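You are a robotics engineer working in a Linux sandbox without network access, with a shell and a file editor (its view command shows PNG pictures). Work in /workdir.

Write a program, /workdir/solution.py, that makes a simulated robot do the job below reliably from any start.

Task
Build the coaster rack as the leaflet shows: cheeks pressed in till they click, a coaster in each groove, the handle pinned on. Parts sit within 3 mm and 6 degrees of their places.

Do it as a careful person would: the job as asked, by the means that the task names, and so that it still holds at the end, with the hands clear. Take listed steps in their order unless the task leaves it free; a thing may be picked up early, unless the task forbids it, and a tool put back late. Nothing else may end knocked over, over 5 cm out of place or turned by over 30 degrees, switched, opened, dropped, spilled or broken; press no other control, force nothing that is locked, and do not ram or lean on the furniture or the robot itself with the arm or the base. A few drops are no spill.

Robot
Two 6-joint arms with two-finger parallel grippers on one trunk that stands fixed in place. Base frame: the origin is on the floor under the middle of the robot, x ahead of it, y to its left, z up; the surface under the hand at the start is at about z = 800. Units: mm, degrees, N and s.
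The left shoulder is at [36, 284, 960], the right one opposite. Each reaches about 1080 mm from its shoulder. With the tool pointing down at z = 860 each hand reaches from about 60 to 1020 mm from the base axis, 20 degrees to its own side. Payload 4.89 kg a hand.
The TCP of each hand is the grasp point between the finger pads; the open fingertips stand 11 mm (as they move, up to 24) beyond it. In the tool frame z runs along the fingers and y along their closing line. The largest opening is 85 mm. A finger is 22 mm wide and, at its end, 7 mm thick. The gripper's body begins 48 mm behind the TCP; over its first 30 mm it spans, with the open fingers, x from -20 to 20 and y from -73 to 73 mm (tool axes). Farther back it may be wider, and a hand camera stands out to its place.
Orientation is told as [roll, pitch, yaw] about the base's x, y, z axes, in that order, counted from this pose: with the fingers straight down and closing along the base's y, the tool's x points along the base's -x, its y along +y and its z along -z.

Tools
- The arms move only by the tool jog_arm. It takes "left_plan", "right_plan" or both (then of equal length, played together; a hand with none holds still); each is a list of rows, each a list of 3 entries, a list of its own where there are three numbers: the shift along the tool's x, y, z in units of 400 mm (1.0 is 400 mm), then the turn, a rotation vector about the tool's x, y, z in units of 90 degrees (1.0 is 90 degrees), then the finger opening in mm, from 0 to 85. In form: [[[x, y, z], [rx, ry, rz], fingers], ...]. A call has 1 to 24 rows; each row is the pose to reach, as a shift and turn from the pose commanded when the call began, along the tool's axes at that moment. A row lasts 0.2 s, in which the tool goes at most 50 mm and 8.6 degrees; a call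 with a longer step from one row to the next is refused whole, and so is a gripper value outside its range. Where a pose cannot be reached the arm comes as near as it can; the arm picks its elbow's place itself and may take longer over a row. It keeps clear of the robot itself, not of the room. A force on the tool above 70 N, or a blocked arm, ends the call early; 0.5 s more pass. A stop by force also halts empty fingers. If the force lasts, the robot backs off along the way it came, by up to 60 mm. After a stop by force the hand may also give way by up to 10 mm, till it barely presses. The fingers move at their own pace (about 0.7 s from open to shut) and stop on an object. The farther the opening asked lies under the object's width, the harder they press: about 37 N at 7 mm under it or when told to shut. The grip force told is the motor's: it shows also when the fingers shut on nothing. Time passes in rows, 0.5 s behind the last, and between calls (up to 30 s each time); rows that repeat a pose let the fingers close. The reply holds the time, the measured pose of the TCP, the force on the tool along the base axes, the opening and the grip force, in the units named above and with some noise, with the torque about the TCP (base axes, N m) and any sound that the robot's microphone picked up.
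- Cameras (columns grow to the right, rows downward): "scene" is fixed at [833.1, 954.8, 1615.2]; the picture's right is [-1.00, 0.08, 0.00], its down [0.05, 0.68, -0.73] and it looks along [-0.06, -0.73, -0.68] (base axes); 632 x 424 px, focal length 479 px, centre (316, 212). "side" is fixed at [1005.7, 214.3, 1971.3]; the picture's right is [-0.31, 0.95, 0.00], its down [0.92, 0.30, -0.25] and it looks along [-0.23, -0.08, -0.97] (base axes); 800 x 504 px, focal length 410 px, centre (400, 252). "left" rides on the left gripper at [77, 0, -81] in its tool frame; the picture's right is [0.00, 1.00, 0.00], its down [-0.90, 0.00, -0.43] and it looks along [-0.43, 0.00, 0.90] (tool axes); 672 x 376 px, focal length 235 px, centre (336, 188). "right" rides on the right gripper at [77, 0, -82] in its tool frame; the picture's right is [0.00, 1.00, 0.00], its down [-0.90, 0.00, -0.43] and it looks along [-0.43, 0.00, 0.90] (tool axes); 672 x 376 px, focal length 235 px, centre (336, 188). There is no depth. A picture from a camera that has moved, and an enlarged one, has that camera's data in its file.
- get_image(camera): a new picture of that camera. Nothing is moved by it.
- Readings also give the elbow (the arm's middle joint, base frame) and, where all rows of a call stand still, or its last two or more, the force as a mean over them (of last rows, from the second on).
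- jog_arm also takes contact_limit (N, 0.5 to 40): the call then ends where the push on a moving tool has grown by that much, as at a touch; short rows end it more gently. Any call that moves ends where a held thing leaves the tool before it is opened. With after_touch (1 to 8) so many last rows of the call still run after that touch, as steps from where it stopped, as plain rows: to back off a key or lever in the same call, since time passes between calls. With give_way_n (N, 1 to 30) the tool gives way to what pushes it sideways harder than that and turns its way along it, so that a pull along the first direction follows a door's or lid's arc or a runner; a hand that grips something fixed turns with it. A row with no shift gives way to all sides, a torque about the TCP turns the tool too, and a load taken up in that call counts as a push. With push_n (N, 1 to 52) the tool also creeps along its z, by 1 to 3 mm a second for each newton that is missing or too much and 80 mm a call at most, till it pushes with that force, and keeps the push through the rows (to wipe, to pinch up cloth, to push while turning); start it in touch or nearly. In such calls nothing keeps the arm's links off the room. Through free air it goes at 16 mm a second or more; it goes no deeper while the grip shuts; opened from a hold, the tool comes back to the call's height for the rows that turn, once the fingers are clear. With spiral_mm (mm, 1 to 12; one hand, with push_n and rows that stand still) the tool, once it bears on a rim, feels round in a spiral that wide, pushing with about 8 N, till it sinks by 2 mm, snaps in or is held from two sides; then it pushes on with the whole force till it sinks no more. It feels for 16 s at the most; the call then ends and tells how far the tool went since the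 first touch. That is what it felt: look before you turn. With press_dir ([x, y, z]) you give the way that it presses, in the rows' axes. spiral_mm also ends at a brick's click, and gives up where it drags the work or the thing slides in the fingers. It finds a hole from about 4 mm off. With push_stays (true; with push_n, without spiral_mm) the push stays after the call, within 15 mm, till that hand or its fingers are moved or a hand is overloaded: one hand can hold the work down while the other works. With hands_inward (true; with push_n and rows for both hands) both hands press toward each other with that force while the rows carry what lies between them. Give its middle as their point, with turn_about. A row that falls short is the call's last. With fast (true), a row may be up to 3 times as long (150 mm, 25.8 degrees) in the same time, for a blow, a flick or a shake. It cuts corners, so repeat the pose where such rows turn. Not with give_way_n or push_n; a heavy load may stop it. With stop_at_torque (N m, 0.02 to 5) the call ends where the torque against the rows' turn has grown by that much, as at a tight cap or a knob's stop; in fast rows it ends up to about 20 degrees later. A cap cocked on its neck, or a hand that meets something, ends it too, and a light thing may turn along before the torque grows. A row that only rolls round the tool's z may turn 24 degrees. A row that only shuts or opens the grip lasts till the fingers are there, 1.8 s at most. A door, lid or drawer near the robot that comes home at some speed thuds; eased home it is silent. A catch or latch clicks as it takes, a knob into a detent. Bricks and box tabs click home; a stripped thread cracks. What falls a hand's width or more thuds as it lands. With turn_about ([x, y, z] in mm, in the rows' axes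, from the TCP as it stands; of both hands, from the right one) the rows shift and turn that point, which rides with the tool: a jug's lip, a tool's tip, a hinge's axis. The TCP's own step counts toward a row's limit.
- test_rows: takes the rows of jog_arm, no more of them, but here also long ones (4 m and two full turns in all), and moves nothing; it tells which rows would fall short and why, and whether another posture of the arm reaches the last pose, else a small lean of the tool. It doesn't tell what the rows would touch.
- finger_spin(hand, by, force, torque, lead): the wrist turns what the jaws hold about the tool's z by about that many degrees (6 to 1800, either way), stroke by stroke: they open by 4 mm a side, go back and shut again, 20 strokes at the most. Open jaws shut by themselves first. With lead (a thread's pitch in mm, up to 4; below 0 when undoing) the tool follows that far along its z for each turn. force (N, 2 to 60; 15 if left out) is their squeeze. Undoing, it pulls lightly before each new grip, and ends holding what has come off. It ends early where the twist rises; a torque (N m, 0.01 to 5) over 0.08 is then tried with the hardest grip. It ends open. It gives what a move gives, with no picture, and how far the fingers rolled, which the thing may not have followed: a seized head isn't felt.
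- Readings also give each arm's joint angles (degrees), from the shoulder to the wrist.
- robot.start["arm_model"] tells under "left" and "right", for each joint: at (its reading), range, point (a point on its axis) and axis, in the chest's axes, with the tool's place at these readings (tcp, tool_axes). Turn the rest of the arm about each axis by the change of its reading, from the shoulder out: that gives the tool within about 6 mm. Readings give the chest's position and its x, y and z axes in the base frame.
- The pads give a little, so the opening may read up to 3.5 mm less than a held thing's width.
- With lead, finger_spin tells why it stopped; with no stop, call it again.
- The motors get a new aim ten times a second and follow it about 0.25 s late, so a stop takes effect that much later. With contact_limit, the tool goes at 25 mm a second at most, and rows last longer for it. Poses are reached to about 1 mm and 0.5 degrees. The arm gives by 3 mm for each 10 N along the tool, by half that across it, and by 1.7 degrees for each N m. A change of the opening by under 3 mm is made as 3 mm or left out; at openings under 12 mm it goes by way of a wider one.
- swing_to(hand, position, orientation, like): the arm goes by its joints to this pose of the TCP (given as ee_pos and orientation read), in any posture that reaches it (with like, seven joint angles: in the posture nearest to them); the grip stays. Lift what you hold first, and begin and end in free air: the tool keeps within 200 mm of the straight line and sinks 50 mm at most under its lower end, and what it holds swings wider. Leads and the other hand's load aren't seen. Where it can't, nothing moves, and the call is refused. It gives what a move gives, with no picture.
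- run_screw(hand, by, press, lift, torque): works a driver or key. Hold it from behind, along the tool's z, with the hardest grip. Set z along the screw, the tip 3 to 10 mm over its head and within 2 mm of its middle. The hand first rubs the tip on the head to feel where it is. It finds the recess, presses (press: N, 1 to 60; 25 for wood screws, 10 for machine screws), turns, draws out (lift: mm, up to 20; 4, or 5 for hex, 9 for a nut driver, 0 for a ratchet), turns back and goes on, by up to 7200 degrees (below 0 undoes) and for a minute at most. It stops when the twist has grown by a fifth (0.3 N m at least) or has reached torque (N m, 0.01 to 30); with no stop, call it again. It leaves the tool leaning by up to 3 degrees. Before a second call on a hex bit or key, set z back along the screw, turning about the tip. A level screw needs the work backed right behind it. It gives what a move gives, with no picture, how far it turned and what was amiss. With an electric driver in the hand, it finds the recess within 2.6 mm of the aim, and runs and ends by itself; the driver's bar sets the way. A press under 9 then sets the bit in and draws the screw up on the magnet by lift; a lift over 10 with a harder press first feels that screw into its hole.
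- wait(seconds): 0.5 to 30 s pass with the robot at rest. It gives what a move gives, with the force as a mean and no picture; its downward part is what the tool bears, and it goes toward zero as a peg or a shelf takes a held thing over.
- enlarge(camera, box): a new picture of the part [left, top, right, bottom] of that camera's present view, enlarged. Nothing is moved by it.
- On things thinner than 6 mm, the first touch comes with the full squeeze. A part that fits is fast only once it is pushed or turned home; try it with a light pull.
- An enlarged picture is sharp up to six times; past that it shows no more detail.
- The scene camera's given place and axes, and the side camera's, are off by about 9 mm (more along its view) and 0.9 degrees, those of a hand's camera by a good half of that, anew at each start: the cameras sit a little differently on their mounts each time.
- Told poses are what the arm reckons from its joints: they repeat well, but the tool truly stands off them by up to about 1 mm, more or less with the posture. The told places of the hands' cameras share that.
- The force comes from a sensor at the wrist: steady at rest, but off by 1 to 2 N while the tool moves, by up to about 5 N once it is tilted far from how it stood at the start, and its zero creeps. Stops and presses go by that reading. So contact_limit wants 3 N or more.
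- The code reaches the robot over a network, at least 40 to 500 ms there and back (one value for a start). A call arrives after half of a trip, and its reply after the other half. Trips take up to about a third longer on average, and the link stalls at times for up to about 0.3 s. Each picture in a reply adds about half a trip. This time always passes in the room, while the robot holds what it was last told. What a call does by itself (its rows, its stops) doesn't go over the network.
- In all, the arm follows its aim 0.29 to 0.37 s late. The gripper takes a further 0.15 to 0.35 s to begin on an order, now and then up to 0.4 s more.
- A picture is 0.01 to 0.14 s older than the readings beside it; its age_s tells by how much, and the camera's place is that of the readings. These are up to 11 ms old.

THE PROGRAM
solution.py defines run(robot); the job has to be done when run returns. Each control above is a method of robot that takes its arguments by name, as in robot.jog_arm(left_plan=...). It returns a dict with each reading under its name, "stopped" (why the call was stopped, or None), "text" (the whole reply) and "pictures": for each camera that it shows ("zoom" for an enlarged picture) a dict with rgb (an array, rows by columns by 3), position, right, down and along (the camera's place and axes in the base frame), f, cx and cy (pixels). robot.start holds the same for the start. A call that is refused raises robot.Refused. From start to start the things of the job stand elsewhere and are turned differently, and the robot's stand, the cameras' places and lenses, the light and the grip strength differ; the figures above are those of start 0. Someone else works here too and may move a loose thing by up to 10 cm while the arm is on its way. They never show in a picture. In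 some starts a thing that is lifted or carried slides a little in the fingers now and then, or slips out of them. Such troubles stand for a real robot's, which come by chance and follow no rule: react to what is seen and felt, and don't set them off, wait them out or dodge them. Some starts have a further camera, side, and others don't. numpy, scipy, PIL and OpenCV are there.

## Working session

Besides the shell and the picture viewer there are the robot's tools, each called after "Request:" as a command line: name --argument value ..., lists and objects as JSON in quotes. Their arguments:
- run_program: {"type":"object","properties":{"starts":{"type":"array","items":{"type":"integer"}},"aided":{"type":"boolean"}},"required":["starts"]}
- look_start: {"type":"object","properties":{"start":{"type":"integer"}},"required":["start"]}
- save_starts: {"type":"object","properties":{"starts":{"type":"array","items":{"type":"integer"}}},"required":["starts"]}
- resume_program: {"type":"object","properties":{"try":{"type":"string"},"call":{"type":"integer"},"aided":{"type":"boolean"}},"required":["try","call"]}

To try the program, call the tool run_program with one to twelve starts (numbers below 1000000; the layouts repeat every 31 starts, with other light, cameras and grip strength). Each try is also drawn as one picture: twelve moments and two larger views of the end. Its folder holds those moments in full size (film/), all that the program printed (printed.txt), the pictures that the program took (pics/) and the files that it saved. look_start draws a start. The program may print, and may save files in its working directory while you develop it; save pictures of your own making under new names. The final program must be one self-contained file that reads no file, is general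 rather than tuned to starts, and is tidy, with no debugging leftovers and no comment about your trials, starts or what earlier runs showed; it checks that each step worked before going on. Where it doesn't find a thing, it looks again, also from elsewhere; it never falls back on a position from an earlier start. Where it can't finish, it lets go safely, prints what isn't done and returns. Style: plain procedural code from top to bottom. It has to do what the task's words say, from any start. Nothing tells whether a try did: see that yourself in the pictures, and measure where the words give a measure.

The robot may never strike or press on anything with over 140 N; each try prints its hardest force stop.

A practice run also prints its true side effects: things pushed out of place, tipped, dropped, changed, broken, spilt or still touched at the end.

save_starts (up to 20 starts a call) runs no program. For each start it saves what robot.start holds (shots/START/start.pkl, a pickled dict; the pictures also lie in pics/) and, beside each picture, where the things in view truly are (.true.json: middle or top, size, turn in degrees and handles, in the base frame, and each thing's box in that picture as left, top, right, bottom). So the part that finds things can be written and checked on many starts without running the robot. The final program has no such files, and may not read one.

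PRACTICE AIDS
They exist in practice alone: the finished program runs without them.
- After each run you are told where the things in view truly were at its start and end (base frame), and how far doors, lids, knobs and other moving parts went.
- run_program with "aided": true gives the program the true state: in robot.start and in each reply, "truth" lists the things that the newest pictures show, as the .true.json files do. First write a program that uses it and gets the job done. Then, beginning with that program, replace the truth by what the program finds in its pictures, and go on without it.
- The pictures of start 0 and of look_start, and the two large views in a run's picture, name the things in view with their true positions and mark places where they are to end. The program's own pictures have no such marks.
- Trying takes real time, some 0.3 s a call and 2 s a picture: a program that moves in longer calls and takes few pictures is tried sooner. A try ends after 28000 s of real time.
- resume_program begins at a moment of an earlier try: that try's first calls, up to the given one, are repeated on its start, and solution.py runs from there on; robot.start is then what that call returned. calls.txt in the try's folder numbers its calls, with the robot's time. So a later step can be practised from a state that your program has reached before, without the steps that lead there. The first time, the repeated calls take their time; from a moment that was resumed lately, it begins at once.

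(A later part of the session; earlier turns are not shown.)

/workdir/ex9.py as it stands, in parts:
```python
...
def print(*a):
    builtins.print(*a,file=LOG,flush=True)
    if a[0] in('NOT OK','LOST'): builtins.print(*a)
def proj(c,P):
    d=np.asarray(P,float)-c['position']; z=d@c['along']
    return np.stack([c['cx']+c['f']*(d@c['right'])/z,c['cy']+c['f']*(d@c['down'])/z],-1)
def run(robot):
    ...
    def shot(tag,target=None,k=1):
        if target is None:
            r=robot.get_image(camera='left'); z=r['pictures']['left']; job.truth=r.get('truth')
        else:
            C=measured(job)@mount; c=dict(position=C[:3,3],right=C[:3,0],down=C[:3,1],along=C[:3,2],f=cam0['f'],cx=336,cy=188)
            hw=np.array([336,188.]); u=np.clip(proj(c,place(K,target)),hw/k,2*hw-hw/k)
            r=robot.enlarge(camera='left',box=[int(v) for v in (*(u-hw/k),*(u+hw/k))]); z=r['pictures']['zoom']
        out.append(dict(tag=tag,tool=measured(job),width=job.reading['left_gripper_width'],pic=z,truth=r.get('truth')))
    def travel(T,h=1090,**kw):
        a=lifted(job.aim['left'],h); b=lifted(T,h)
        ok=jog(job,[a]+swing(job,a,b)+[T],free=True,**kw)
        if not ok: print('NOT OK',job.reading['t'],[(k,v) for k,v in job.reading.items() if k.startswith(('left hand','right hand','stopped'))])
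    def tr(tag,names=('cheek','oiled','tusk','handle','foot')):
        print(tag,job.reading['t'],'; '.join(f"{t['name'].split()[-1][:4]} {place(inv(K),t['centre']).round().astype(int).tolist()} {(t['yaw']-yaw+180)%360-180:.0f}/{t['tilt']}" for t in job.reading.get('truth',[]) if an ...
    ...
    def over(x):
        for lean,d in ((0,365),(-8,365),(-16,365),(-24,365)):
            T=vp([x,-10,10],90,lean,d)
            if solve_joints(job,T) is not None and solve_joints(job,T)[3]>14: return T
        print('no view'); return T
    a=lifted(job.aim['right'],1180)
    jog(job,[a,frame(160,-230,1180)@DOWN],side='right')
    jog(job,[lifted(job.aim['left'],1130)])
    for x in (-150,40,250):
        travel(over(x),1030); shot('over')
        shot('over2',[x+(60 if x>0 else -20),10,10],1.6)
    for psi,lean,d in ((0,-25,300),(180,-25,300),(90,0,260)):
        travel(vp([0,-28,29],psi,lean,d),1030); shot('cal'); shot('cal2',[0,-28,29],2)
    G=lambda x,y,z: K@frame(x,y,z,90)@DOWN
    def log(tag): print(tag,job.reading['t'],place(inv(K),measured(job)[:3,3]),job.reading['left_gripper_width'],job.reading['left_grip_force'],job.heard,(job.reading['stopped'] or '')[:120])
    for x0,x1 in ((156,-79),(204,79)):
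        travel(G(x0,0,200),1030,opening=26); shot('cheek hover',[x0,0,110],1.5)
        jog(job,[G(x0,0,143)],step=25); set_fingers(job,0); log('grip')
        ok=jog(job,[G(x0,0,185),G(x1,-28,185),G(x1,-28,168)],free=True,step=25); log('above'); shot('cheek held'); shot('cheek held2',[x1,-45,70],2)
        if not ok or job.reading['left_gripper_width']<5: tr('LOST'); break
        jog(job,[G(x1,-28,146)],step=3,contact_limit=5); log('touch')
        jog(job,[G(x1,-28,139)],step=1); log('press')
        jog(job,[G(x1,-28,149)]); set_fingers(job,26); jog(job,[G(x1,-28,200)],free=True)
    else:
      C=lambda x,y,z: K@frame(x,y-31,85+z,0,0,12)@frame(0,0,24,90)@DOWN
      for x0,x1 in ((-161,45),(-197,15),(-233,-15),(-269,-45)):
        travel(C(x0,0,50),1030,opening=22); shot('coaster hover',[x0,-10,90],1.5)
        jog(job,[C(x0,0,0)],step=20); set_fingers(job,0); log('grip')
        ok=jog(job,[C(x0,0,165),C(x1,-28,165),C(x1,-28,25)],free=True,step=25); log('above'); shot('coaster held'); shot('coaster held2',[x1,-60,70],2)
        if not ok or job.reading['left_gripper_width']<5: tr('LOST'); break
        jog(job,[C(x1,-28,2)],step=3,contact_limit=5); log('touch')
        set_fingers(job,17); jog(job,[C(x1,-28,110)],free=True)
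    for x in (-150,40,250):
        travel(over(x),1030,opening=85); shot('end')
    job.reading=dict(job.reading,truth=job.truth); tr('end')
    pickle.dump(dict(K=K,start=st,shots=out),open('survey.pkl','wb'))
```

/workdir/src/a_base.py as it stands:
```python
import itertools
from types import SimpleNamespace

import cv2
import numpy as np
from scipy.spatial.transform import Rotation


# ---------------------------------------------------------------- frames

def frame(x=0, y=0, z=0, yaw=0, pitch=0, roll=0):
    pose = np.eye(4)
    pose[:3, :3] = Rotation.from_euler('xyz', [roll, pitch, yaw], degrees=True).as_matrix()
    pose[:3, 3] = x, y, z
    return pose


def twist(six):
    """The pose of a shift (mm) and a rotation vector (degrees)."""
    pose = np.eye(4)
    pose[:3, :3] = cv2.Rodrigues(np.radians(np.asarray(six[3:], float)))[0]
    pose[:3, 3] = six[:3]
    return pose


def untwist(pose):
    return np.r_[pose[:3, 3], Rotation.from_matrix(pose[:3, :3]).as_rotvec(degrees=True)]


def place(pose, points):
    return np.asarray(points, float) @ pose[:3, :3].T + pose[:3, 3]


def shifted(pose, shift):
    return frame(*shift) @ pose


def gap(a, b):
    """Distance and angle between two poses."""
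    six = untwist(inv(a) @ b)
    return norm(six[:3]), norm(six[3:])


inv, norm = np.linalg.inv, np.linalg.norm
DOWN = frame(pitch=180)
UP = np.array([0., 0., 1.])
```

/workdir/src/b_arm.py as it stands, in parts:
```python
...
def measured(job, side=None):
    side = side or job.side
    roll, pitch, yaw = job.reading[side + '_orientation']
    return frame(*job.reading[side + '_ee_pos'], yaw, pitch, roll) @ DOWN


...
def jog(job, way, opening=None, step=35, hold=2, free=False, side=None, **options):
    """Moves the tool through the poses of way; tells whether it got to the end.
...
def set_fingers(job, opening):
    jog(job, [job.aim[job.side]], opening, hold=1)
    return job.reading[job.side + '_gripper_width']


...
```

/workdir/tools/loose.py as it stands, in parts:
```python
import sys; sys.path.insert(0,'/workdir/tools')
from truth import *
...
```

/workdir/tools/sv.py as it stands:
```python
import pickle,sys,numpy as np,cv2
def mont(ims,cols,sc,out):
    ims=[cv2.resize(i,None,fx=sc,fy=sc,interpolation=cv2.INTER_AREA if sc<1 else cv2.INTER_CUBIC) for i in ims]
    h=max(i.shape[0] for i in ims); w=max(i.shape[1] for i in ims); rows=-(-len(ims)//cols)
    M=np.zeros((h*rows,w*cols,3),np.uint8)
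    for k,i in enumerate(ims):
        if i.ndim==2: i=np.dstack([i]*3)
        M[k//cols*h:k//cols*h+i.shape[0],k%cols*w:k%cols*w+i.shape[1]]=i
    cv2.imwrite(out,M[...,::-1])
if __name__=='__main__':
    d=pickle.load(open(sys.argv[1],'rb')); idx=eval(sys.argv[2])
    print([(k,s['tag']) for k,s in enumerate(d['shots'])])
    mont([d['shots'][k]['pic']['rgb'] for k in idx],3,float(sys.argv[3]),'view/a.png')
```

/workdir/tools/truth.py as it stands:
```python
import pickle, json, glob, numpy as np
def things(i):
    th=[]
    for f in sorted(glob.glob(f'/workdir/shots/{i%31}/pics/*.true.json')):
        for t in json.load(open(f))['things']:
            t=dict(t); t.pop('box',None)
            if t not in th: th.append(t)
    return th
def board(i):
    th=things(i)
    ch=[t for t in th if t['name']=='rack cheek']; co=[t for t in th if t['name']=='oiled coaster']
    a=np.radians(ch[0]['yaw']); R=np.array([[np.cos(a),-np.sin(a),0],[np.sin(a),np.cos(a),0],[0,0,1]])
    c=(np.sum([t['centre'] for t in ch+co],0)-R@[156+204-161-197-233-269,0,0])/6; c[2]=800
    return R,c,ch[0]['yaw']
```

```bash
cd /workdir; python - <<'E'
s=open('ex9.py').read()
a=s.index("    for x in (-150,40,250):"); b=s.index("    G=lambda")
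s=s[:a]+s[b:]
a=s.index("      C=lambda"); b=s.index("    job.reading=dict(job.reading")
s=s[:a]+'''      for x0,x1,dy,tilt in ((-161,15,0,0),(-197,-15,0,0),(-233,45,32,-20),(-269,-45,32,-20)):
        if x0==-269: break
        C=lambda x,y,z: K@frame(x,y+dy,107-33+z,0,0,tilt)@frame(0,0,24,90)@DOWN
        travel(C(x0,0,60),1030,opening=22)
        jog(job,[C(x0,0,0)],step=20); set_fingers(job,0); log('grip')
        ok=jog(job,[C(x0,0,21)],step=8,hold=0) and jog(job,[C(-125,56,21),C(x1,56,21),C(x1,-28,21)],free=True,step=10,contact_limit=6); log('above'); shot('coaster held'); tr('now',['oiled'])
        if not ok or job.reading['left_gripper_width']<5: print('LOST',job.reading['stopped']); break
        jog(job,[C(x1,-28,2)],step=3,contact_limit=5); log('touch')
        set_fingers(job,17); jog(job,[C(x1,-28,110)],free=True)
    shot('end')
'''+s[b:]
s=s.replace("[G(x0,0,185),G(x1,-28,185),G(x1,-28,168)],free=True,step=25","[G(x0,0,165),G(x1,-28,165)],free=True,step=10,contact_limit=6")
open('ex10.py','w').write(s)
E
cat src/a_base.py src/b_arm.py ex10.py > solution.py
```

```text
(no output)
```

Request:
run_program --starts '[31,44,55]' --aided true

```text
start 31: the program ran to its end; ended at 120 s after 54 calls; force stops 0; side effects: none; picture: runs/016_start31/film.png
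truly, at the start (base frame, mm): oiled coaster middle [876.0, 176.0, 859.0], turned -135.0 degrees; oiled coaster middle [851.0, 151.0, 859.0], turned -135.0 degrees; oiled coaster middle [825.0, 125.0, 859.0], turned -135.0 degrees; oiled coaster middle [800.0, 100.0, 859.0], turned -135.0 degrees; tusk pin middle [426.0, -183.0, 813.0], turned -166.0 degrees; tusk pin middle [450.0, -310.0, 807.0], turned 141.0 degrees; rack handle middle [631.0, -222.0, 812.0], turned 56.0 degrees; rack cheek middle [576.0, -124.0, 884.0], turned -135.0 degrees; rack cheek middle [542.0, -158.0, 884.0], turned -135.0 degrees; rack foot middle [666.0, 6.0, 819.0], turned -135.0 degrees; clamp pad middle [631.0, -326.0, 830.0], slid to -0.0 (shut 0.0, open 30.0); rack kit board middle [686.0, -14.0, 811.0], turned -135.0 degrees; press platen middle [783.0, -349.0, 946.0], slid to -0.0 (shut 0.0, open 70.0); black suction head middle [607.0, -529.0, 885.0], turned -135.0 degrees
truly, at the end (base frame, mm): oiled coaster middle [876.0, 176.0, 859.0], turned -135.0 degrees; oiled coaster middle [851.0, 151.0, 859.0], turned -135.0 degrees; oiled coaster middle [677.0, 16.0, 864.0], turned -135.0 degrees; oiled coaster middle [655.0, -4.0, 864.0], turned -135.0 degrees; tusk pin middle [426.0, -183.0, 813.0], turned -166.0 degrees; tusk pin middle [450.0, -310.0, 807.0], turned 141.0 degrees; rack handle middle [631.0, -222.0, 812.0], turned 56.0 degrees; rack cheek middle [722.0, 62.0, 890.0], turned -135.0 degrees; rack cheek middle [610.0, -50.0, 890.0], turned -135.0 degrees; rack foot middle [666.0, 6.0, 819.0], turned -135.0 degrees; rack kit board middle [686.0, -14.0, 811.0], turned -135.0 degrees; pine blank middle [933.0, -88.0, 834.0], turned -133.0 degrees; pine blank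 middle [1012.0, -5.0, 834.0], turned -134.0 degrees; pine blank middle [932.0, -88.0, 822.0], turned -133.0 degrees; blue parts box middle [972.0, -46.0, 822.0], turned -135.0 degrees; pine blank middle [932.0, -88.0, 810.0], turned -135.0 degrees
truly, parts that move: clamp pad slides from 0 (shut) to 30 (open) mm: -0 at the start, -0 to -0 on the way, -0 at the end; press platen slides from 0 (shut) to 70 (open) mm: -0 at the start, -0 to -0 on the way, -0 at the end; fittings drawer slides from 0 (shut) to 340 (open) mm: 0 at the start, 0 to 0 on the way, 0 at the end
NOT OK 116.2 [('stopped', None), ('left hand out of reach, approached as far as the arm can', 'row 6 (row 6: joint 3 at its end (1 is at the shoulder); short by 27.0 mm and 2.0 degrees)')]
LOST None

start 44: the program ran to its end; ended at 49 s after 23 calls; force stops 0; side effects: cr cheek1 is still touched; picture: runs/016_start44/film.png
truly, at the start (base frame, mm): oiled coaster middle [911.0, 212.0, 859.0], turned -135.0 degrees; oiled coaster middle [886.0, 186.0, 859.0], turned -135.0 degrees; oiled coaster middle [861.0, 161.0, 859.0], turned -135.0 degrees; oiled coaster middle [835.0, 135.0, 859.0], turned -135.0 degrees; tusk pin middle [616.0, 45.0, 815.0], turned -108.0 degrees; tusk pin middle [495.0, -207.0, 811.0], turned 55.0 degrees; rack handle middle [735.0, -116.0, 814.0], turned 44.0 degrees; rack cheek middle [611.0, -89.0, 884.0], turned -135.0 degrees; rack cheek middle [577.0, -123.0, 884.0], turned -135.0 degrees; clamp pad middle [667.0, -291.0, 830.0], slid to -0.0 (shut 0.0, open 30.0); rack foot middle [701.0, 41.0, 819.0], turned -135.0 degrees; rack kit board middle [721.0, 21.0, 811.0], turned -135.0 degrees; press platen middle [819.0, -314.0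, 946.0], slid to -0.0 (shut 0.0, open 70.0); clear acrylic offcut middle [417.0, -423.0, 755.0], turned -153.0 degrees; short grey plastic strip middle [461.0, -486.0, 808.0], turned -135.0 degrees; black suction head middle [642.0, -494.0, 885.0], turned -135.0 degrees
truly, at the end (base frame, mm): oiled coaster middle [911.0, 212.0, 859.0], turned -135.0 degrees; oiled coaster middle [886.0, 186.0, 859.0], turned -135.0 degrees; oiled coaster middle [861.0, 161.0, 859.0], turned -135.0 degrees; oiled coaster middle [835.0, 135.0, 859.0], turned -135.0 degrees; tusk pin middle [616.0, 45.0, 815.0], turned -108.0 degrees; tusk pin middle [495.0, -207.0, 811.0], turned 55.0 degrees; rack handle middle [736.0, -116.0, 814.0], turned 44.0 degrees; rack cheek middle [758.0, 97.0, 890.0], turned -135.0 degrees; rack cheek middle [637.0, -27.0, 896.0], turned -135.0 degrees; rack foot middle [702.0, 42.0, 819.0], turned -135.0 degrees; rack kit board middle [721.0, 21.0, 811.0], turned -135.0 degrees; fittings drawer middle [671.0, -45.0, 675.0], slid to 0.0 (shut 0.0, open 340.0); clamp pad middle [667.0, -291.0, 830.0], slid to -0.0 (shut 0.0, open 30.0); press platen middle [819.0, -314.0, 946.0], slid to -0.0 (shut 0.0, open 70.0); pine blank middle [968.0, -52.0, 834.0], turned -133.0 degrees; pine blank middle [968.0, -52.0, 822.0], turned -133.0 degrees
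truly, parts that move: clamp pad slides from 0 (shut) to 30 (open) mm: -0 at the start, -0 to -0 on the way, -0 at the end; press platen slides from 0 (shut) to 70 (open) mm: -0 at the start, -0 to -0 on the way, -0 at the end; fittings drawer slides from 0 (shut) to 340 (open) mm: 0 at the start, 0 to 0 on the way, 0 at the end
LOST 48.8 coas [-269, -1, 59] 0/0; coas [-233, 0, 59] 0/0; coas [-198, 0, 59] 0/0; coas [-161, 0, 59] 0/0; pin [58, -91, 15] 27/10; pin [321, 2, 11] -170/17; hand [87, 108, 14] 179/23; chee [-79, -27, 90] 0/0; chee [94, -25, 96] 0/5; foot [-1, -28, 19] 0/0

start 55: the program ran to its end; ended at 75 s after 34 calls; force stops 0; side effects: cr coaster3 is still touched; picture: runs/016_start55/film.png
truly, at the start (base frame, mm): oiled coaster middle [445.0, 794.0, 859.0], turned -90.0 degrees; oiled coaster middle [445.0, 758.0, 859.0], turned -90.0 degrees; oiled coaster middle [445.0, 722.0, 859.0], turned -90.0 degrees; oiled coaster middle [445.0, 686.0, 859.0], turned -90.0 degrees; tusk pin middle [329.0, 432.0, 807.0], turned 91.0 degrees; tusk pin middle [561.0, 237.0, 807.0], turned -123.0 degrees; rack handle middle [557.0, 387.0, 812.0], turned -97.0 degrees; rack cheek middle [445.0, 369.0, 884.0], turned -90.0 degrees; rack cheek middle [445.0, 321.0, 884.0], turned -90.0 degrees; cork scrap middle [707.0, 13.0, 879.0], turned -90.0 degrees; short grey plastic strip middle [620.0, -18.0, 808.0], turned -90.0 degrees; cork scrap middle [727.0, 11.0, 879.0], turned -90.0 degrees; black suction head middle [753.0, 105.0, 885.0], turned -90.0 degrees; clear acrylic offcut middle [544.0, -4.0, 755.0], turned -108.0 degrees; grey plastic plate middle [656.0, -19.0, 807.0], turned -90.0 degrees; long grey plastic bar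 middle [620.0, -81.0, 809.0], turned -90.0 degrees
truly, at the end (base frame, mm): oiled coaster middle [445.0, 794.0, 859.0], turned -90.0 degrees; oiled coaster middle [445.0, 758.0, 859.0], turned -90.0 degrees; oiled coaster middle [445.0, 722.0, 859.0], turned -90.0 degrees; oiled coaster middle [492.0, 626.0, 857.0], turned -91.0 degrees; tusk pin middle [329.0, 432.0, 807.0], turned 91.0 degrees; tusk pin middle [561.0, 237.0, 807.0], turned -123.0 degrees; rack handle middle [557.0, 387.0, 812.0], turned -97.0 degrees; rack cheek middle [417.0, 603.0, 890.0], turned -90.0 degrees; rack cheek middle [417.0, 445.0, 890.0], turned -90.0 degrees; rack kit board middle [445.0, 525.0, 811.0], turned -90.0 degrees; rack foot middle [417.0, 524.0, 819.0], turned -90.0 degrees; pine blank middle [672.0, 647.0, 834.0], turned -88.0 degrees; pine blank middle [671.0, 647.0, 822.0], turned -88.0 degrees; pine blank middle [672.0, 647.0, 810.0], turned -90.0 degrees; blue parts box middle [670.0, 705.0, 822.0], turned -90.0 degrees; pine blank middle [669.0, 762.0, 834.0], turned -89.0 degrees
truly, parts that move: clamp pad slides from 0 (shut) to 30 (open) mm: -0 at the start, -0 to -0 on the way, -0 at the end; press platen slides from 0 (shut) to 70 (open) mm: -0 at the start, -0 to -0 on the way, -0 at the end; fittings drawer slides from 0 (shut) to 340 (open) mm: 0 at the start, 0 to 0 on the way, 0 at the end
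LOST stopped in row 12 (left hand): the force on the tool changed by as much as was asked; the commanded pose now lies on the row's line, as far along as the tool got
```

```bash
cd /workdir; for s in 31 44 55; do echo == $s; grep -v "^start\|^end" runs/016_start$s/log.txt | cut -c1-150; done
```

```text
== 31
grip 12.2 [156.1  -0.4 143.5] 12.0 42.0  
above 24.2 [-78.6 -27.9 164.7] 12.0 42.5  
touch 26.5 [-78.9 -27.9 150.5] 12.0 43.0  stopped in row 7 (left hand): the force on the tool changed by as much as was asked; the commanded pose now 
press 29.9 [-78.9 -27.6 149.3] 12.0 42.8 snap 
grip 40.6 [203.8   0.2 144. ] 12.0 42.8  
above 47.7 [ 79.  -28.  166.2] 12.0 42.8  
touch 49.1 [ 79.1 -28.1 165.7] 12.0 43.4  stopped in row 3 (left hand): the force on the tool changed by as much as was asked; the commanded pose now 
press 56.2 [ 79.2 -27.4 154.9] 12.0 43.1 snap 
grip 67.6 [-160.5    0.3   98.3] 12.0 42.2  
above 82.2 [ 15.  -28.4 119.3] 12.0 43.0  
now 82.2 coas [-269, 0, 59] 0/0; coas [-233, 0, 59] 0/0; coas [-196, 0, 59] 0/0; coas [15, -29, 81] 0/0
touch 84.5 [ 15.  -27.6 103.4] 12.0 42.6  stopped in row 8 (left hand): the force on the tool changed by as much as was asked; the commanded pose now 
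grip 94.0 [-196.8   -0.4   97.3] 12.0 42.7  
above 108.4 [-14.5 -27.5 118.7] 12.0 43.0  
now 108.4 coas [-269, 0, 59] 0/0; coas [-233, 0, 59] 0/0; coas [-15, -28, 81] 0/0; coas [15, -28, 64] 0/0
touch 110.8 [-14.4 -27.5 102.2] 12.0 43.6  stopped in row 9 (left hand): the force on the tool changed by as much as was asked; the commanded pose now
NOT OK 116.2 [('stopped', None), ('left hand out of reach, approached as far as the arm can', 'row 6 (row 6: joint 3 at its end (1 is at the shoulder)
grip 118.7 [-154.5   13.5  213.8] 0.0 35.2  
above 119.7 [-158.4   14.1  207.3] 0.0 34.6  
now 119.7 coas [-269, 0, 59] 0/0; coas [-233, 0, 59] 0/0; coas [-15, -28, 64] 0/0; coas [15, -29, 64] 0/0
LOST None
== 44
grip 12.5 [155.9   0.3 143.1] 12.0 25.1  
above 24.6 [-79.1 -27.7 164.7] 12.0 25.0  
touch 27.1 [-78.7 -27.  150.4] 12.0 24.4  stopped in row 9 (left hand): the force on the tool changed by as much as was asked; the commanded pose now 
press 30.7 [-78.8 -27.1 149. ] 12.0 24.5 snap 
grip 42.1 [204.2  -0.5 143.8] 12.0 24.4  
above 48.8 [ 88.7 -26.5 165.2] 12.8 25.2  stopped in row 17 (left hand): the force on the tool changed by as much as was asked; the commanded pose now
LOST 48.8 coas [-269, -1, 59] 0/0; coas [-233, 0, 59] 0/0; coas [-198, 0, 59] 0/0; coas [-161, 0, 59] 0/0; pin [58, -91, 15] 27/10; pin [321, 2, 11] -
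== 55
grip 14.7 [155.8  -0.4 143.3] 12.0 38.5  
above 26.8 [-78.8 -28.5 164.9] 12.0 39.3  
touch 29.1 [-79.1 -28.  150.6] 12.0 38.9  stopped in row 8 (left hand): the force on the tool changed by as much as was asked; the commanded pose now 
press 32.5 [-79.4 -27.7 149.1] 12.0 38.7 snap 
grip 43.5 [203.4  -0.1 142.9] 12.0 38.9  
above 50.6 [ 78.8 -28.3 164.8] 12.0 38.9  
touch 52.3 [ 78.7 -28.  158.7] 12.0 39.2  stopped in row 5 (left hand): the force on the tool changed by as much as was asked; the commanded pose now 
press 57.4 [ 78.6 -27.1 148.5] 12.0 38.9 snap 
grip 68.5 [-161.4   -0.4   98.4] 12.0 38.4  
above 75.0 [-90.3  55.7 119.5] 13.3 38.6  stopped in row 12 (left hand): the force on the tool changed by as much as was asked; the commanded pose now
now 75.0 coas [-269, 0, 59] 0/0; coas [-233, 0, 59] 0/0; coas [-197, 0, 59] 0/0; coas [-101, 47, 57] -1/14
LOST stopped in row 12 (left hand): the force on the tool changed by as much as was asked; the commanded pose now lies on the row's line, as far along
```

```bash
cd /workdir; tail -4 runs/016_start55/calls.txt; cat > ex11.py <<'E'
np.set_printoptions(suppress=True,linewidth=200,precision=1)
def run(robot):
    st=robot.start
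    job=SimpleNamespace(robot=robot,reading=st,side='left',aim={},opening={'left':0,'right':85})
    for s in ('left','right'): job.aim[s]=measured(job,s)
    K=frame(445,525,800,-90)
    def tr(tag):
        r=robot.get_image(camera='left')
        print(tag,job.reading['t'],place(inv(K),measured(job)[:3,3]),job.reading['left_gripper_width'],job.reading['left_wrist_force'],[(place(inv(K),t['centre']),t['tilt']) for t in r['truth'] if 'oiled' in t['name']][-1],(job.reading['stopped'] or '')[:80])
    tr('stop')
    jog(job,[shifted(job.aim['left'],[0,14,0])],step=3); tr('back')
    for k in range(3):
        jog(job,[shifted(job.aim['left'],[0,0,4])],step=2); tr('up')
E
cat src/a_base.py src/b_arm.py ex11.py > solution.py
```

```text
31 69.8 s jog_arm
32 75.0 s jog_arm
33 75.1 s get_image
34 75.2 s get_image
```

Request:
resume_program --try "016_start55" --call 32 --aided true

```text
start 55: the program ran to its end; ended at 82 s after 9 calls; force stops 0; side effects: cr coaster3 is still touched; picture: runs/017_start55/film.png
truly, at the start (base frame, mm): oiled coaster middle [445.0, 794.0, 859.0], turned -90.0 degrees; oiled coaster middle [445.0, 758.0, 859.0], turned -90.0 degrees; oiled coaster middle [445.0, 722.0, 859.0], turned -90.0 degrees; oiled coaster middle [445.0, 686.0, 859.0], turned -90.0 degrees; tusk pin middle [329.0, 432.0, 807.0], turned 91.0 degrees; tusk pin middle [561.0, 237.0, 807.0], turned -123.0 degrees; rack handle middle [557.0, 387.0, 812.0], turned -97.0 degrees; rack cheek middle [445.0, 369.0, 884.0], turned -90.0 degrees; rack cheek middle [445.0, 321.0, 884.0], turned -90.0 degrees; cork scrap middle [707.0, 13.0, 879.0], turned -90.0 degrees; short grey plastic strip middle [620.0, -18.0, 808.0], turned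 -90.0 degrees; cork scrap middle [727.0, 11.0, 879.0], turned -90.0 degrees; black suction head middle [753.0, 105.0, 885.0], turned -90.0 degrees; clear acrylic offcut middle [544.0, -4.0, 755.0], turned -108.0 degrees; grey plastic plate middle [656.0, -19.0, 807.0], turned -90.0 degrees; long grey plastic bar middle [620.0, -81.0, 809.0], turned -90.0 degrees
truly, at the end (base frame, mm): oiled coaster middle [445.0, 794.0, 859.0], turned -90.0 degrees; oiled coaster middle [445.0, 758.0, 859.0], turned -90.0 degrees; oiled coaster middle [445.0, 722.0, 859.0], turned -90.0 degrees; oiled coaster middle [493.0, 633.0, 867.0], turned -90.0 degrees; tusk pin middle [329.0, 432.0, 807.0], turned 91.0 degrees; tusk pin middle [561.0, 237.0, 807.0], turned -123.0 degrees; rack handle middle [557.0, 387.0, 812.0], turned -97.0 degrees; rack cheek middle [417.0, 603.0, 890.0], turned -90.0 degrees; rack cheek middle [417.0, 445.0, 890.0], turned -90.0 degrees; rack kit board middle [445.0, 525.0, 811.0], turned -90.0 degrees; rack foot middle [417.0, 524.0, 819.0], turned -90.0 degrees; pine blank middle [672.0, 647.0, 834.0], turned -88.0 degrees; pine blank middle [671.0, 647.0, 822.0], turned -88.0 degrees; pine blank middle [672.0, 647.0, 810.0], turned -90.0 degrees; blue parts box middle [670.0, 705.0, 822.0], turned -90.0 degrees; pine blank middle [669.0, 762.0, 834.0], turned -89.0 degrees
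truly, parts that move: clamp pad slides from 0 (shut) to 30 (open) mm: -0 at the start, -0 to -0 on the way, -0 at the end; press platen slides from 0 (shut) to 70 (open) mm: -0 at the start, -0 to -0 on the way, -0 at the end; fittings drawer slides from 0 (shut) to 340 (open) mm: 0 at the start, 0 to 0 on the way, 0 at the end
stop 75.0 [-90.2  55.5 119.4] 13.3 [0.7, -0.2, -0.3] (array([-101.,   47.,   57.]), 14) stopped in row 12 (left hand): the force on the tool changed by as much as was a
back 77.2 [-104.    55.8  120.6] 12.3 [-0.4, -0.9, 5.3] (array([-108.,   48.,   57.]), 5) 
up 78.8 [-104.2   56.2  122.7] 12.3 [0.6, -0.6, -1.2] (array([-108.,   48.,   59.]), 5) 
up 80.3 [-104.1   56.3  126.3] 12.3 [0.5, -0.5, -1.2] (array([-108.,   48.,   62.]), 5) 
up 82.2 [-104.    56.4  130.7] 12.3 [0.5, -0.5, -1.8] (array([-108.,   48.,   67.]), 5)
```

```bash
cd /workdir; cat > src/c_shapes.py <<'E'


# ---------------------------------------------------------------- shapes

def box(x0, x1, y0, y1, z0, z1):
    """A box, as the matrix that maps the cube from -1 to 1 onto it."""
    return frame((x0 + x1) / 2, (y0 + y1) / 2, (z0 + z1) / 2) @ np.diag(
        [abs(x1 - x0) / 2, abs(y1 - y0) / 2, abs(z1 - z0) / 2, 1])


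def rectangle(u, v, half_u, half_v):
    return [(u - half_u, v - half_v), (u + half_u, v - half_v), (u + half_u, v + half_v), (u - half_u, v + half_v)]


def mirrored(half):
    return half + [(-u, v) for u, v in half[::-1]]


def prism_edges(outline, axis, half):
    """Edges of an anticlockwise outline drawn out along an axis: two ends and two face normals each."""
    along, edges = np.eye(3)[axis], []
    corners = np.insert(np.array(outline, float), axis, 0, axis=1)
    sides = np.diff(outline, axis=0, append=outline[:1])
    normals = np.insert(sides[:, ::-1] * [1, -1] / norm(sides, axis=1)[:, None], axis, 0, axis=1)
    for i in range(len(outline)):
        j = (i + 1) % len(outline)
        for out in (along, -along):
            edges.append([corners[i] + half * out, corners[j] + half * out, normals[i], out])
        if sides[i, 0] * sides[j, 1] > sides[i, 1] * sides[j, 0]:
            edges.append([corners[j] - half * along, corners[j] + half * along, normals[i], normals[j]])
    return edges


def hole_edges(outline, axis, level):
    corners = np.insert(np.array(outline, float), axis, level, axis=1)
    out = np.eye(3)[axis] * np.sign(level)
    return [[a, b, out, out] for a, b in zip(corners, np.roll(corners, 1, axis=0))]


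def square_bar_edges(profile):
    """Edges of a square bar along x whose half width follows the profile."""
    edges = []
    normals = [np.array([h0 - h1, 0, x1 - x0]) / np.hypot(h0 - h1, x1 - x0)
               for (x0, h0), (x1, h1) in zip(profile, profile[1:])]
    for roll in range(0, 360, 90):
        turn, beside = frame(roll=roll), frame(roll=roll - 90)
        for i, normal in enumerate(normals):
            (x0, h0), (x1, h1) = profile[i:i + 2]
            if x1 > x0:
                edges.append([*place(turn, [(x0, h0, h0), (x1, h1, h1), normal]), place(beside, normal)])
            if i + 1 < len(normals) and np.cross(normal, normals[i + 1])[1] > 0:
                edges.append(place(turn, [(x1, -h1, h1), (x1, h1, h1), normal, normals[i + 1]]))
    return edges


def shape(edges, boxes):
    return SimpleNamespace(edges=np.array(edges, float), boxes=np.array(boxes))


def combined(members):
    """One shape out of several (shape, pose)."""
    edges = [np.concatenate([place(pose, one.edges[:, :2]), one.edges[:, 2:] @ pose[:3, :3].T], axis=1)
             for one, pose in members]
    return shape(np.concatenate(edges), np.concatenate([pose @ one.boxes for one, pose in members]))


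# The parts, each about its middle; the pin about the middle of its head, with its tip toward +x.
FOOT = shape(
    prism_edges(mirrored([(95, -10), (95, 10), (51.5, 10), (51.5, -2), (38.5, -2), (38.5, 10),
                          (21.5, 10), (21.5, -2), (8.5, -2), (8.5, 10)]), 1, 28)
    + hole_edges(rectangle(79, 0, 6.3, 16.3), 2, 10) + hole_edges(rectangle(-79, 0, 6.3, 16.3), 2, 10),
    [box(-95, 95, -28, 28, -10, -2)] + [box(a, b, -28, 28, -3, 10) for a, b in
                                        ((-95, -51.5), (-38.5, -21.5), (-8.5, 8.5), (21.5, 38.5), (51.5, 95))])
CHEEK = shape(
    prism_edges(mirrored([(16, -72), (16, -61), (28, -61), (28, 39), (12, 39), (12, 70.5)]), 0, 6)
    + hole_edges(rectangle(0, 55.6, 4.5, 4.5), 0, 6) + hole_edges(rectangle(0, 55.6, 4.5, 4.5), 0, -6),
    [box(-6, 6, -28, 28, -61, 39), box(-6, 6, -12, 12, 38, 70.5), box(-6, 6, -16, 16, -72, -60)])
COASTER = shape(prism_edges(rectangle(0, 0, 47.5, 47.5), 0, 6), [box(-6, 6, -47.5, 47.5, -47.5, 47.5)])
HANDLE = shape(
    prism_edges(rectangle(0, 0, 95, 22), 2, 6)
    + [edge for x in (-79, 79) for z in (-6, 6) for edge in hole_edges(rectangle(x, 0, 6.5, 12.5), 2, z)],
    [box(-95, 95, -22, 22, -6, 6)])
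PIN = shape(
    square_bar_edges([(-7.5, 0), (-7.5, 7), (-6.5, 8), (6.5, 8), (7.5, 7), (7.5, 4), (41.5, 4), (43.5, 2.3), (43.5, 0)]),
    [box(-6.5, 6.5, -8, 8, -8, 8), box(-7.5, 7.5, -7, 7, -7, 7), box(7, 41.5, -4, 4, -4, 4)])

# The kit as it is delivered, in the frame of its board: x toward the cheeks, y toward the back, z from the bench.
FOOT_HOME = frame(0, -28, 19)
CHEEK_HOMES = [frame(x, 0, 84) for x in (156, 204)]
COASTER_HOMES = [frame(x, 0, 59.5) for x in (-161, -197, -233, -269)]
KIT = combined([(FOOT, FOOT_HOME)] + [(CHEEK, home) for home in CHEEK_HOMES]
               + [(COASTER, home) for home in COASTER_HOMES])
FIXTURES = np.array(
    [box(-300, 300, -92, 92, 0, 9), box(138, 222, -35, 35, 9, 23), box(-287, -143, -35, 35, 9, 23)]
    + [box(side * 62, side * 103, -64, 8, 9, 17) for side in (-1, 1)]
    + [box(x - 3, x + 3, 42, 86, 9, 16) for x in (-40, 40)])


def finger_reach(opening):
    """How far the fingertips stand beyond the TCP."""
    return np.interp(opening, [24, 44, 55, 70, 85], [24, 22.5, 20, 16.5, 11])


def hand_boxes(opening):
    half, tip = opening / 2, finger_reach(opening)
    links = np.interp(opening, [0, 85], [58, 73])
    boxes = [box(-20, 20, -38, 38, -80, -48), box(-42, 42, -42, 42, -190, -78),
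             box(60, 100, -18, 18, -120, -84), box(-60, -36, -15, 15, -125, -80)]
    for side in (-1, 1):
        boxes += [box(-11, 11, side * half, side * (half + 7), tip - 38, tip),
                  box(-11, 11, side * (half + 6), side * (half + 13.5), tip - 40, tip - 6),
                  box(-14, 14, side * (half + 5), side * (half + 31), tip - 60, tip - 39),
                  box(-20, 20, side * 12, side * max(half + 31, (half + 31 + links) / 2), -62, tip - 60),
                  box(-20, 20, side * 12, side * links, -88, -62)]
    return np.array(boxes)
E
cat > src/d_see.py <<'E'


# ---------------------------------------------------------------- seeing

def make_view(picture, tool=None, opening=None):
    """A picture with its camera; tool is the hand's pose where the camera rides on the working hand."""
    camera = np.eye(4)
    u, _, v = np.linalg.svd(np.transpose([picture['right'], picture['down'], picture['along']]))
    camera[:3, :3], camera[:3, 3] = u @ v, picture['position']
    return SimpleNamespace(rgb=np.asarray(picture['rgb'], np.float32), camera=camera, f=picture['f'],
                           centre=np.array([picture['cx'], picture['cy']]), tool=tool, opening=opening)


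def eye(job, view):
    return view.camera if view.tool is None else view.camera @ job.lens


def pixels(view, seen):
    """Array positions (column, row) of points given in the camera's frame."""
    return view.centre - .5 + view.f * seen[..., :2] / np.maximum(seen[..., 2:], 1e-3)


def inside(view, spots, border=0):
    return np.all((spots >= border) & (spots <= np.array(view.rgb.shape[1::-1]) - 1 - border), axis=-1)


def sample(image, spots):
    flat = spots.reshape(len(spots), -1, 2).astype(np.float32)
    values = cv2.remap(image, flat[..., 0], flat[..., 1], cv2.INTER_LINEAR, borderMode=cv2.BORDER_REPLICATE)
    return values.reshape(spots.shape[:-1] + image.shape[2:])


def hidden(points, origin, boxes):
    """Which points one of the boxes hides from origin."""
    mask = np.zeros(len(points), bool)
    for cube, half in zip(inv(boxes), norm(boxes[:, :3, :3], axis=1)):
        start = place(cube, points)
        ray = place(cube, origin) - start + 1e-9
        near, far = (.3 / half - 1 - start) / ray, (1 - .3 / half - start) / ray
        mask |= np.maximum(np.minimum(near, far).max(1), 0) < np.minimum(np.maximum(near, far).min(1), 1)
    return mask


def edge_points(job, view, model, pose, blockers):
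    """Points on the model's edges that the view shows: place, direction, edge number, whether on the outline."""
    camera = eye(job, view)
    a, b, normal1, normal2 = model.edges.transpose(1, 0, 2)
    sight = place(inv(pose), camera[:3, 3]) - (a + b) / 2
    distance = norm(sight, axis=1)
    facing = np.array([(normal1 * sight).sum(1), (normal2 * sight).sum(1)]) / distance
    length = norm(np.cross(b - a, sight), axis=1) / distance ** 2 * view.f
    counts = np.where(facing.max(0) > .03, np.minimum(length // 7, 40), 0).astype(int)
    number = np.repeat(np.arange(len(counts)), counts)
    share = (np.arange(len(number)) - np.repeat(np.cumsum(counts) - counts, counts) + 1) / (counts[number] + 1)
    points = a[number] + share[:, None] * (b - a)[number]
    world = place(pose, points)
    keep = inside(view, pixels(view, place(inv(camera) @ pose, points)), 5)
    boxes = [pose @ model.boxes, blockers]
    if view.tool is not None:
        boxes.append(view.tool @ hand_boxes(view.opening))
    keep[keep] = ~hidden(world[keep], camera[:3, 3], np.concatenate(boxes))
    direction = (b - a) / norm(b - a, axis=1)[:, None]
    return points[keep], direction[number[keep]], number[keep], (facing.min(0) < .03)[number[keep]]


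def find_edges(view, spots, across, reach):
    """Searches up to reach pixels across each spot for a step in colour: its offset and its strength."""
    offsets = np.arange(-np.ceil(reach) - 2, np.ceil(reach) + 2.1, .5)
    along = across[:, ::-1] * [1, -1]
    grid = (spots[:, None, None] + offsets[:, None, None] * across[:, None, None]
            + np.arange(-2, 3)[:, None] * along[:, None, None])
    profile = np.sqrt(sample(view.rgb, grid).mean(2) + 16)
    step = norm(profile[:, 3:] - profile[:, :-3], axis=2)
    offsets = offsets[:-3] + .75
    peak = (step[:, 1:-1] >= step[:, :-2]) & (step[:, 1:-1] > step[:, 2:]) & (abs(offsets[1:-1]) <= reach + .5)
    merit = peak * np.sqrt(step[:, 1:-1]) * np.exp(-.5 * (offsets[1:-1] / reach) ** 2)
    best, row = merit.argmax(1) + 1, np.arange(len(spots))
    before, top, after = step[row, best - 1], step[row, best], step[row, best + 1]
    offset = offsets[best] + .25 * (before - after) / np.minimum(before - 2 * top + after, -1e-6)
    return offset, np.where(merit.max(1) > 0, top, 0)


def fit(job, views, model, pose, play, reaches, blockers, pivot=None, lens_play=1e-4):
    """Draws the model's pose onto the edges in the views.

    play is how far the pose may be off (mm and degrees along pivot's axes) and
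    reaches how far to search in each round (mm). With lens_play the camera's
    seat on the hand is corrected as well. Returns the pose and the share of
    the model's visible edges that the pictures bear out.
    """
    pivot = pose if pivot is None else pivot
    carried, lens = inv(pivot) @ pose, job.lens
    stiffness = np.diag(1 / np.r_[play, np.ones(6) * lens_play] ** 2)
    change, support = np.zeros(12), 0
    for reach in reaches:
        slopes, misses, weights, limits, borne = [], [], [], [], []
        for view in views:
            points, directions, number, outline = edge_points(job, view, model, pose, blockers)
            if len(points) < 3:
                continue
            to_camera = inv(eye(job, view)) @ pose
            seen = place(to_camera, points)
            spots = pixels(view, seen)
            along = pixels(view, place(to_camera, points + .1 * directions)) - spots
            across = along[:, ::-1] * [-1, 1] / norm(along, axis=1)[:, None]
            scale = view.f / seen[:, 2]
            span = max(2., reach * np.median(scale))
            offset, strength = find_edges(view, spots, across, span)
            pull = scale[:, None] * np.c_[across, -(across * seen[:, :2]).sum(1) / seen[:, 2]]
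            on_pivot = pull @ (to_camera @ inv(carried))[:3, :3]
            slopes.append(np.c_[on_pivot, np.radians(np.cross(place(carried, points), on_pivot)),
                                -pull, -np.radians(np.cross(seen, pull))])
            noise = .3 + .15 * scale
            crowd = np.maximum(1, np.bincount(number)[number] / 3) ** .8
            clear = np.clip(strength / .35 - .5, 0, 1)
            misses.append(offset)
            weights.append(clear * np.where(outline, 1, .5) / noise ** 2 / crowd)
            limits.append(np.maximum(noise, span / 4))
            borne.append(np.c_[clear * (abs(offset) < 2 * noise), np.where(outline, 1, .3)])
        if not slopes:
            return pose, 0
        slopes, misses, weights, limits, borne = map(np.concatenate, (slopes, misses, weights, limits, borne))
        support = borne[:, 0] @ borne[:, 1] / (borne[:, 1].sum() + 3)
        step = np.zeros(12)
        for spread in (3, 2, 1, 1, 1):
            trust = weights / (1 + ((misses - slopes @ step) / (spread * limits)) ** 2) ** 2
            step = np.linalg.solve(slopes.T @ (slopes * trust[:, None]) + stiffness,
                                   slopes.T @ (trust * misses) - stiffness @ change)
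        change += step
        pose, job.lens = pivot @ twist(change[:6]) @ carried, lens @ twist(change[6:])
    return pose, support
E
cat > tools/off.py <<'E'
import pickle,sys,glob,time
sys.path.insert(0,'/workdir/tools')
from sv import mont
import truth as TR
for f in sorted(glob.glob('/workdir/src/[a-y]_*.py')): exec(compile(open(f).read(),f,'exec'))
np.set_printoptions(suppress=True,linewidth=220,precision=2)
SURVEYS=sorted(glob.glob('/workdir/runs/01[45]_start*/survey.pkl'))
def load(f):
    d=pickle.load(open(f,'rb')); d['n']=int(f.split('start')[1].split('/')[0])
    for s in d['shots']: s['view']=make_view(s['pic'],s['tool'],s['width'])
    return d
def tagged(d,*tags): return [s['view'] for s in d['shots'] if s['tag'] in tags]
def draw(job,view,model,pose,blockers=np.zeros((0,4,4)),k=1,im=None,col=(255,0,255)):
    if im is None: im=cv2.resize(np.clip(view.rgb,0,255).astype(np.uint8),None,fx=k,fy=k,interpolation=cv2.INTER_CUBIC)
    p=edge_points(job,view,model,pose,blockers)[0]
    for u in pixels(view,place(inv(eye(job,view))@pose,p)): cv2.circle(im,tuple((((u+.5)*k-.5)*8).astype(int)),7,col,-1,cv2.LINE_AA,3)
    return im
E
cat > t1.py <<'E'
exec(open('tools/off.py').read())
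cal={}
for f in SURVEYS:
    d=load(f); K=d['K']; out=[]
    for tags in (('over','cal'),('over','cal','cal2')):
        job=SimpleNamespace(lens=np.eye(4)); t=time.time()
        P,s=fit(job,tagged(d,*tags),KIT,K,[10,10,10,.03,.03,2],(10,8,6,4,3,2,1.5,1),K@FIXTURES,lens_play=np.array([5,5,5,.7,.7,.7]))
        out+=[untwist(inv(K)@P)[[0,1,2,5]],untwist(job.lens),round(s,2)]
    print(d['n'],*out,round(time.time()-t,1)); cal[d['n']]=(P,job.lens)
pickle.dump(cal,open('cal.pkl','wb'))
# top-down maps of the emptied kit
d=load(SURVEYS[0]); P,job.lens=cal[d['n']]; v=tagged(d,'end'); ims=[]
for view,h,x0,x1 in ((v[2],9,60,420),(v[2],23,60,420),(v[0],23,-330,30),(tagged(d,'over')[1],16,-180,180)):
    X,Y=np.meshgrid(np.arange(x0,x1,.4),np.arange(160,-160,-.4)); g=place(P,np.stack([X,Y,X*0+h],-1))
    im=sample(view.rgb,pixels(view,place(inv(eye(job,view)),g))).astype(np.uint8)
    for x in range(-320,420,20):
        cv2.line(im,(int((x-x0)/.4),0),(int((x-x0)/.4),800),(0,255,255) if x%100==0 else (0,120,120),1); cv2.putText(im,str(x),(int((x-x0)/.4)+2,12),0,.4,(255,255,0))
    for y in range(-160,160,20):
        cv2.line(im,(0,int((160-y)/.4)),(900,int((160-y)/.4)),(0,255,255) if y%100==0 else (0,120,120),1); cv2.putText(im,str(y),(2,int((160-y)/.4)-2),0,.4,(255,255,0))
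    ims.append(im[120:680])
    for x in range(-300,420,100): cv2.putText(ims[-1],str(x),(int((x-x0)/.4)+2,12),0,.5,(255,255,0))
mont(ims,2,1,'view/a.png')
E
python t1.py
```

```text
32 [ 0.53  0.87 -0.9  -0.08] [-0.72 -2.04 -7.07  0.48 -0.1  -0.89] 0 [ 0.49  0.74 -0.4  -0.05] [-3.25  0.28 -9.26  0.72  0.33 -0.7 ] 0 0.1
34 [-1.31 -0.68  0.02 -0.01] [ 4.2  -1.78  7.42  0.61  0.34 -0.21] 0.93 [-1.29 -0.72 -0.1   0.  ] [ 4.04 -1.8   7.53  0.61  0.36 -0.22] 0.93 0.3
36 [-0.68  3.55  8.41  0.01] [-10.52   3.7   -4.45  -0.57   1.31   0.52] 0 [-0.64 -0.31 -0.08  0.04] [-6.47 -1.18 -1.2  -0.42 -0.06 -0.15] 0.95 0.3
31 [ 1.23 -0.28 -0.61 -0.01] [ 2.43 -0.81  3.16 -0.19  0.09  0.04] 0.91 [ 1.23 -0.22 -0.98 -0.03] [ 2.35 -0.76  3.59 -0.14  0.1   0.07] 0.94 0.3
33 [ 0.63  0.64 -0.5  -0.02] [-1.15 -1.85 -5.13 -0.11 -0.39  0.18] 0 [ 0.63  0.68 -0.57 -0.02] [-1.13 -2.24 -5.04 -0.18 -0.4   0.2 ] 0 0.1
35 [ 0.   -0.22 -1.05  0.01] [-0.56  1.17  3.25 -0.06  0.07 -0.95] 0.95 [-0.01 -0.19 -1.06  0.01] [-0.54  1.27  3.31 -0.04  0.08 -0.95] 0.95 0.3
39 [ 2.12  0.45 -0.32 -0.12] [ 5.77  1.5  -6.92 -0.02 -0.41  0.03] 0 [ 2.02  0.45 -0.65 -0.17] [ 6.14  1.39 -6.08  0.02 -0.48  0.04] 0 0.1
42 [ 0.9   0.4  -0.59 -0.08] [-3.47 -4.57 -0.6  -0.05 -0.13 -0.02] 0.92 [ 0.9   0.47 -0.02 -0.05] [-3.49 -4.14 -1.   -0.04 -0.12 -0.04] 0.94 0.3
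44 [ 1.02 -0.88 -1.08 -0.05] [ 8.01 -4.14  1.88 -0.32 -0.2  -0.  ] 0.94 [ 0.47  1.48  3.69 -0.22] [ 5.62  4.66 -5.11  0.31 -0.37 -0.03] 0 0.1
46 [-2.8   3.63 18.56  0.06] [ -3.91  14.32 -12.03  -0.22   0.39  -0.24] 0 [-2.12  3.02 15.29  0.07] [ -2.89  13.18 -10.16  -0.15   0.03  -0.42] 0 0.1
49 [-0.53 -1.57 -0.1   0.07] [ 0.53 -1.6   1.89  0.25 -0.21 -0.27] 0.91 [-0.55 -1.56 -0.4   0.07] [ 0.47 -1.59  2.22  0.28 -0.2  -0.26] 0.93 0.3
51 [-0.3   0.61 -0.84  0.  ] [ 0.47  4.31  4.54  0.35  0.21 -0.31] 0.93 [-0.29  0.68 -0.86  0.01] [ 0.34  4.4   4.6   0.37  0.23 -0.3 ] 0.94 0.3
52 [-0.36  1.24 -0.56 -0.03] [ 0.83 -5.55 -7.54 -0.22 -0.3  -0.1 ] 0 [-0.25  1.25 -0.49 -0.03] [-1.71 -3.73 -9.36 -0.03  0.15  0.09] 0 0.1
55 [-1.19 -0.41 -0.5  -0.07] [ 2.01  2.65  5.27  0.17 -0.32 -0.38] 0.85 [-1.26 -0.39 -0.83 -0.08] [ 1.87  2.62  5.65  0.2  -0.29 -0.36] 0.89 0.3
61 [-0.04 -1.32 -0.12 -0.04] [ 1.24 -0.88 10.39  0.08 -0.36  0.36] 0.94 [-0.04 -1.28 -0.03 -0.04] [ 1.23 -0.68 10.37  0.11 -0.35  0.37] 0.95 0.3
```

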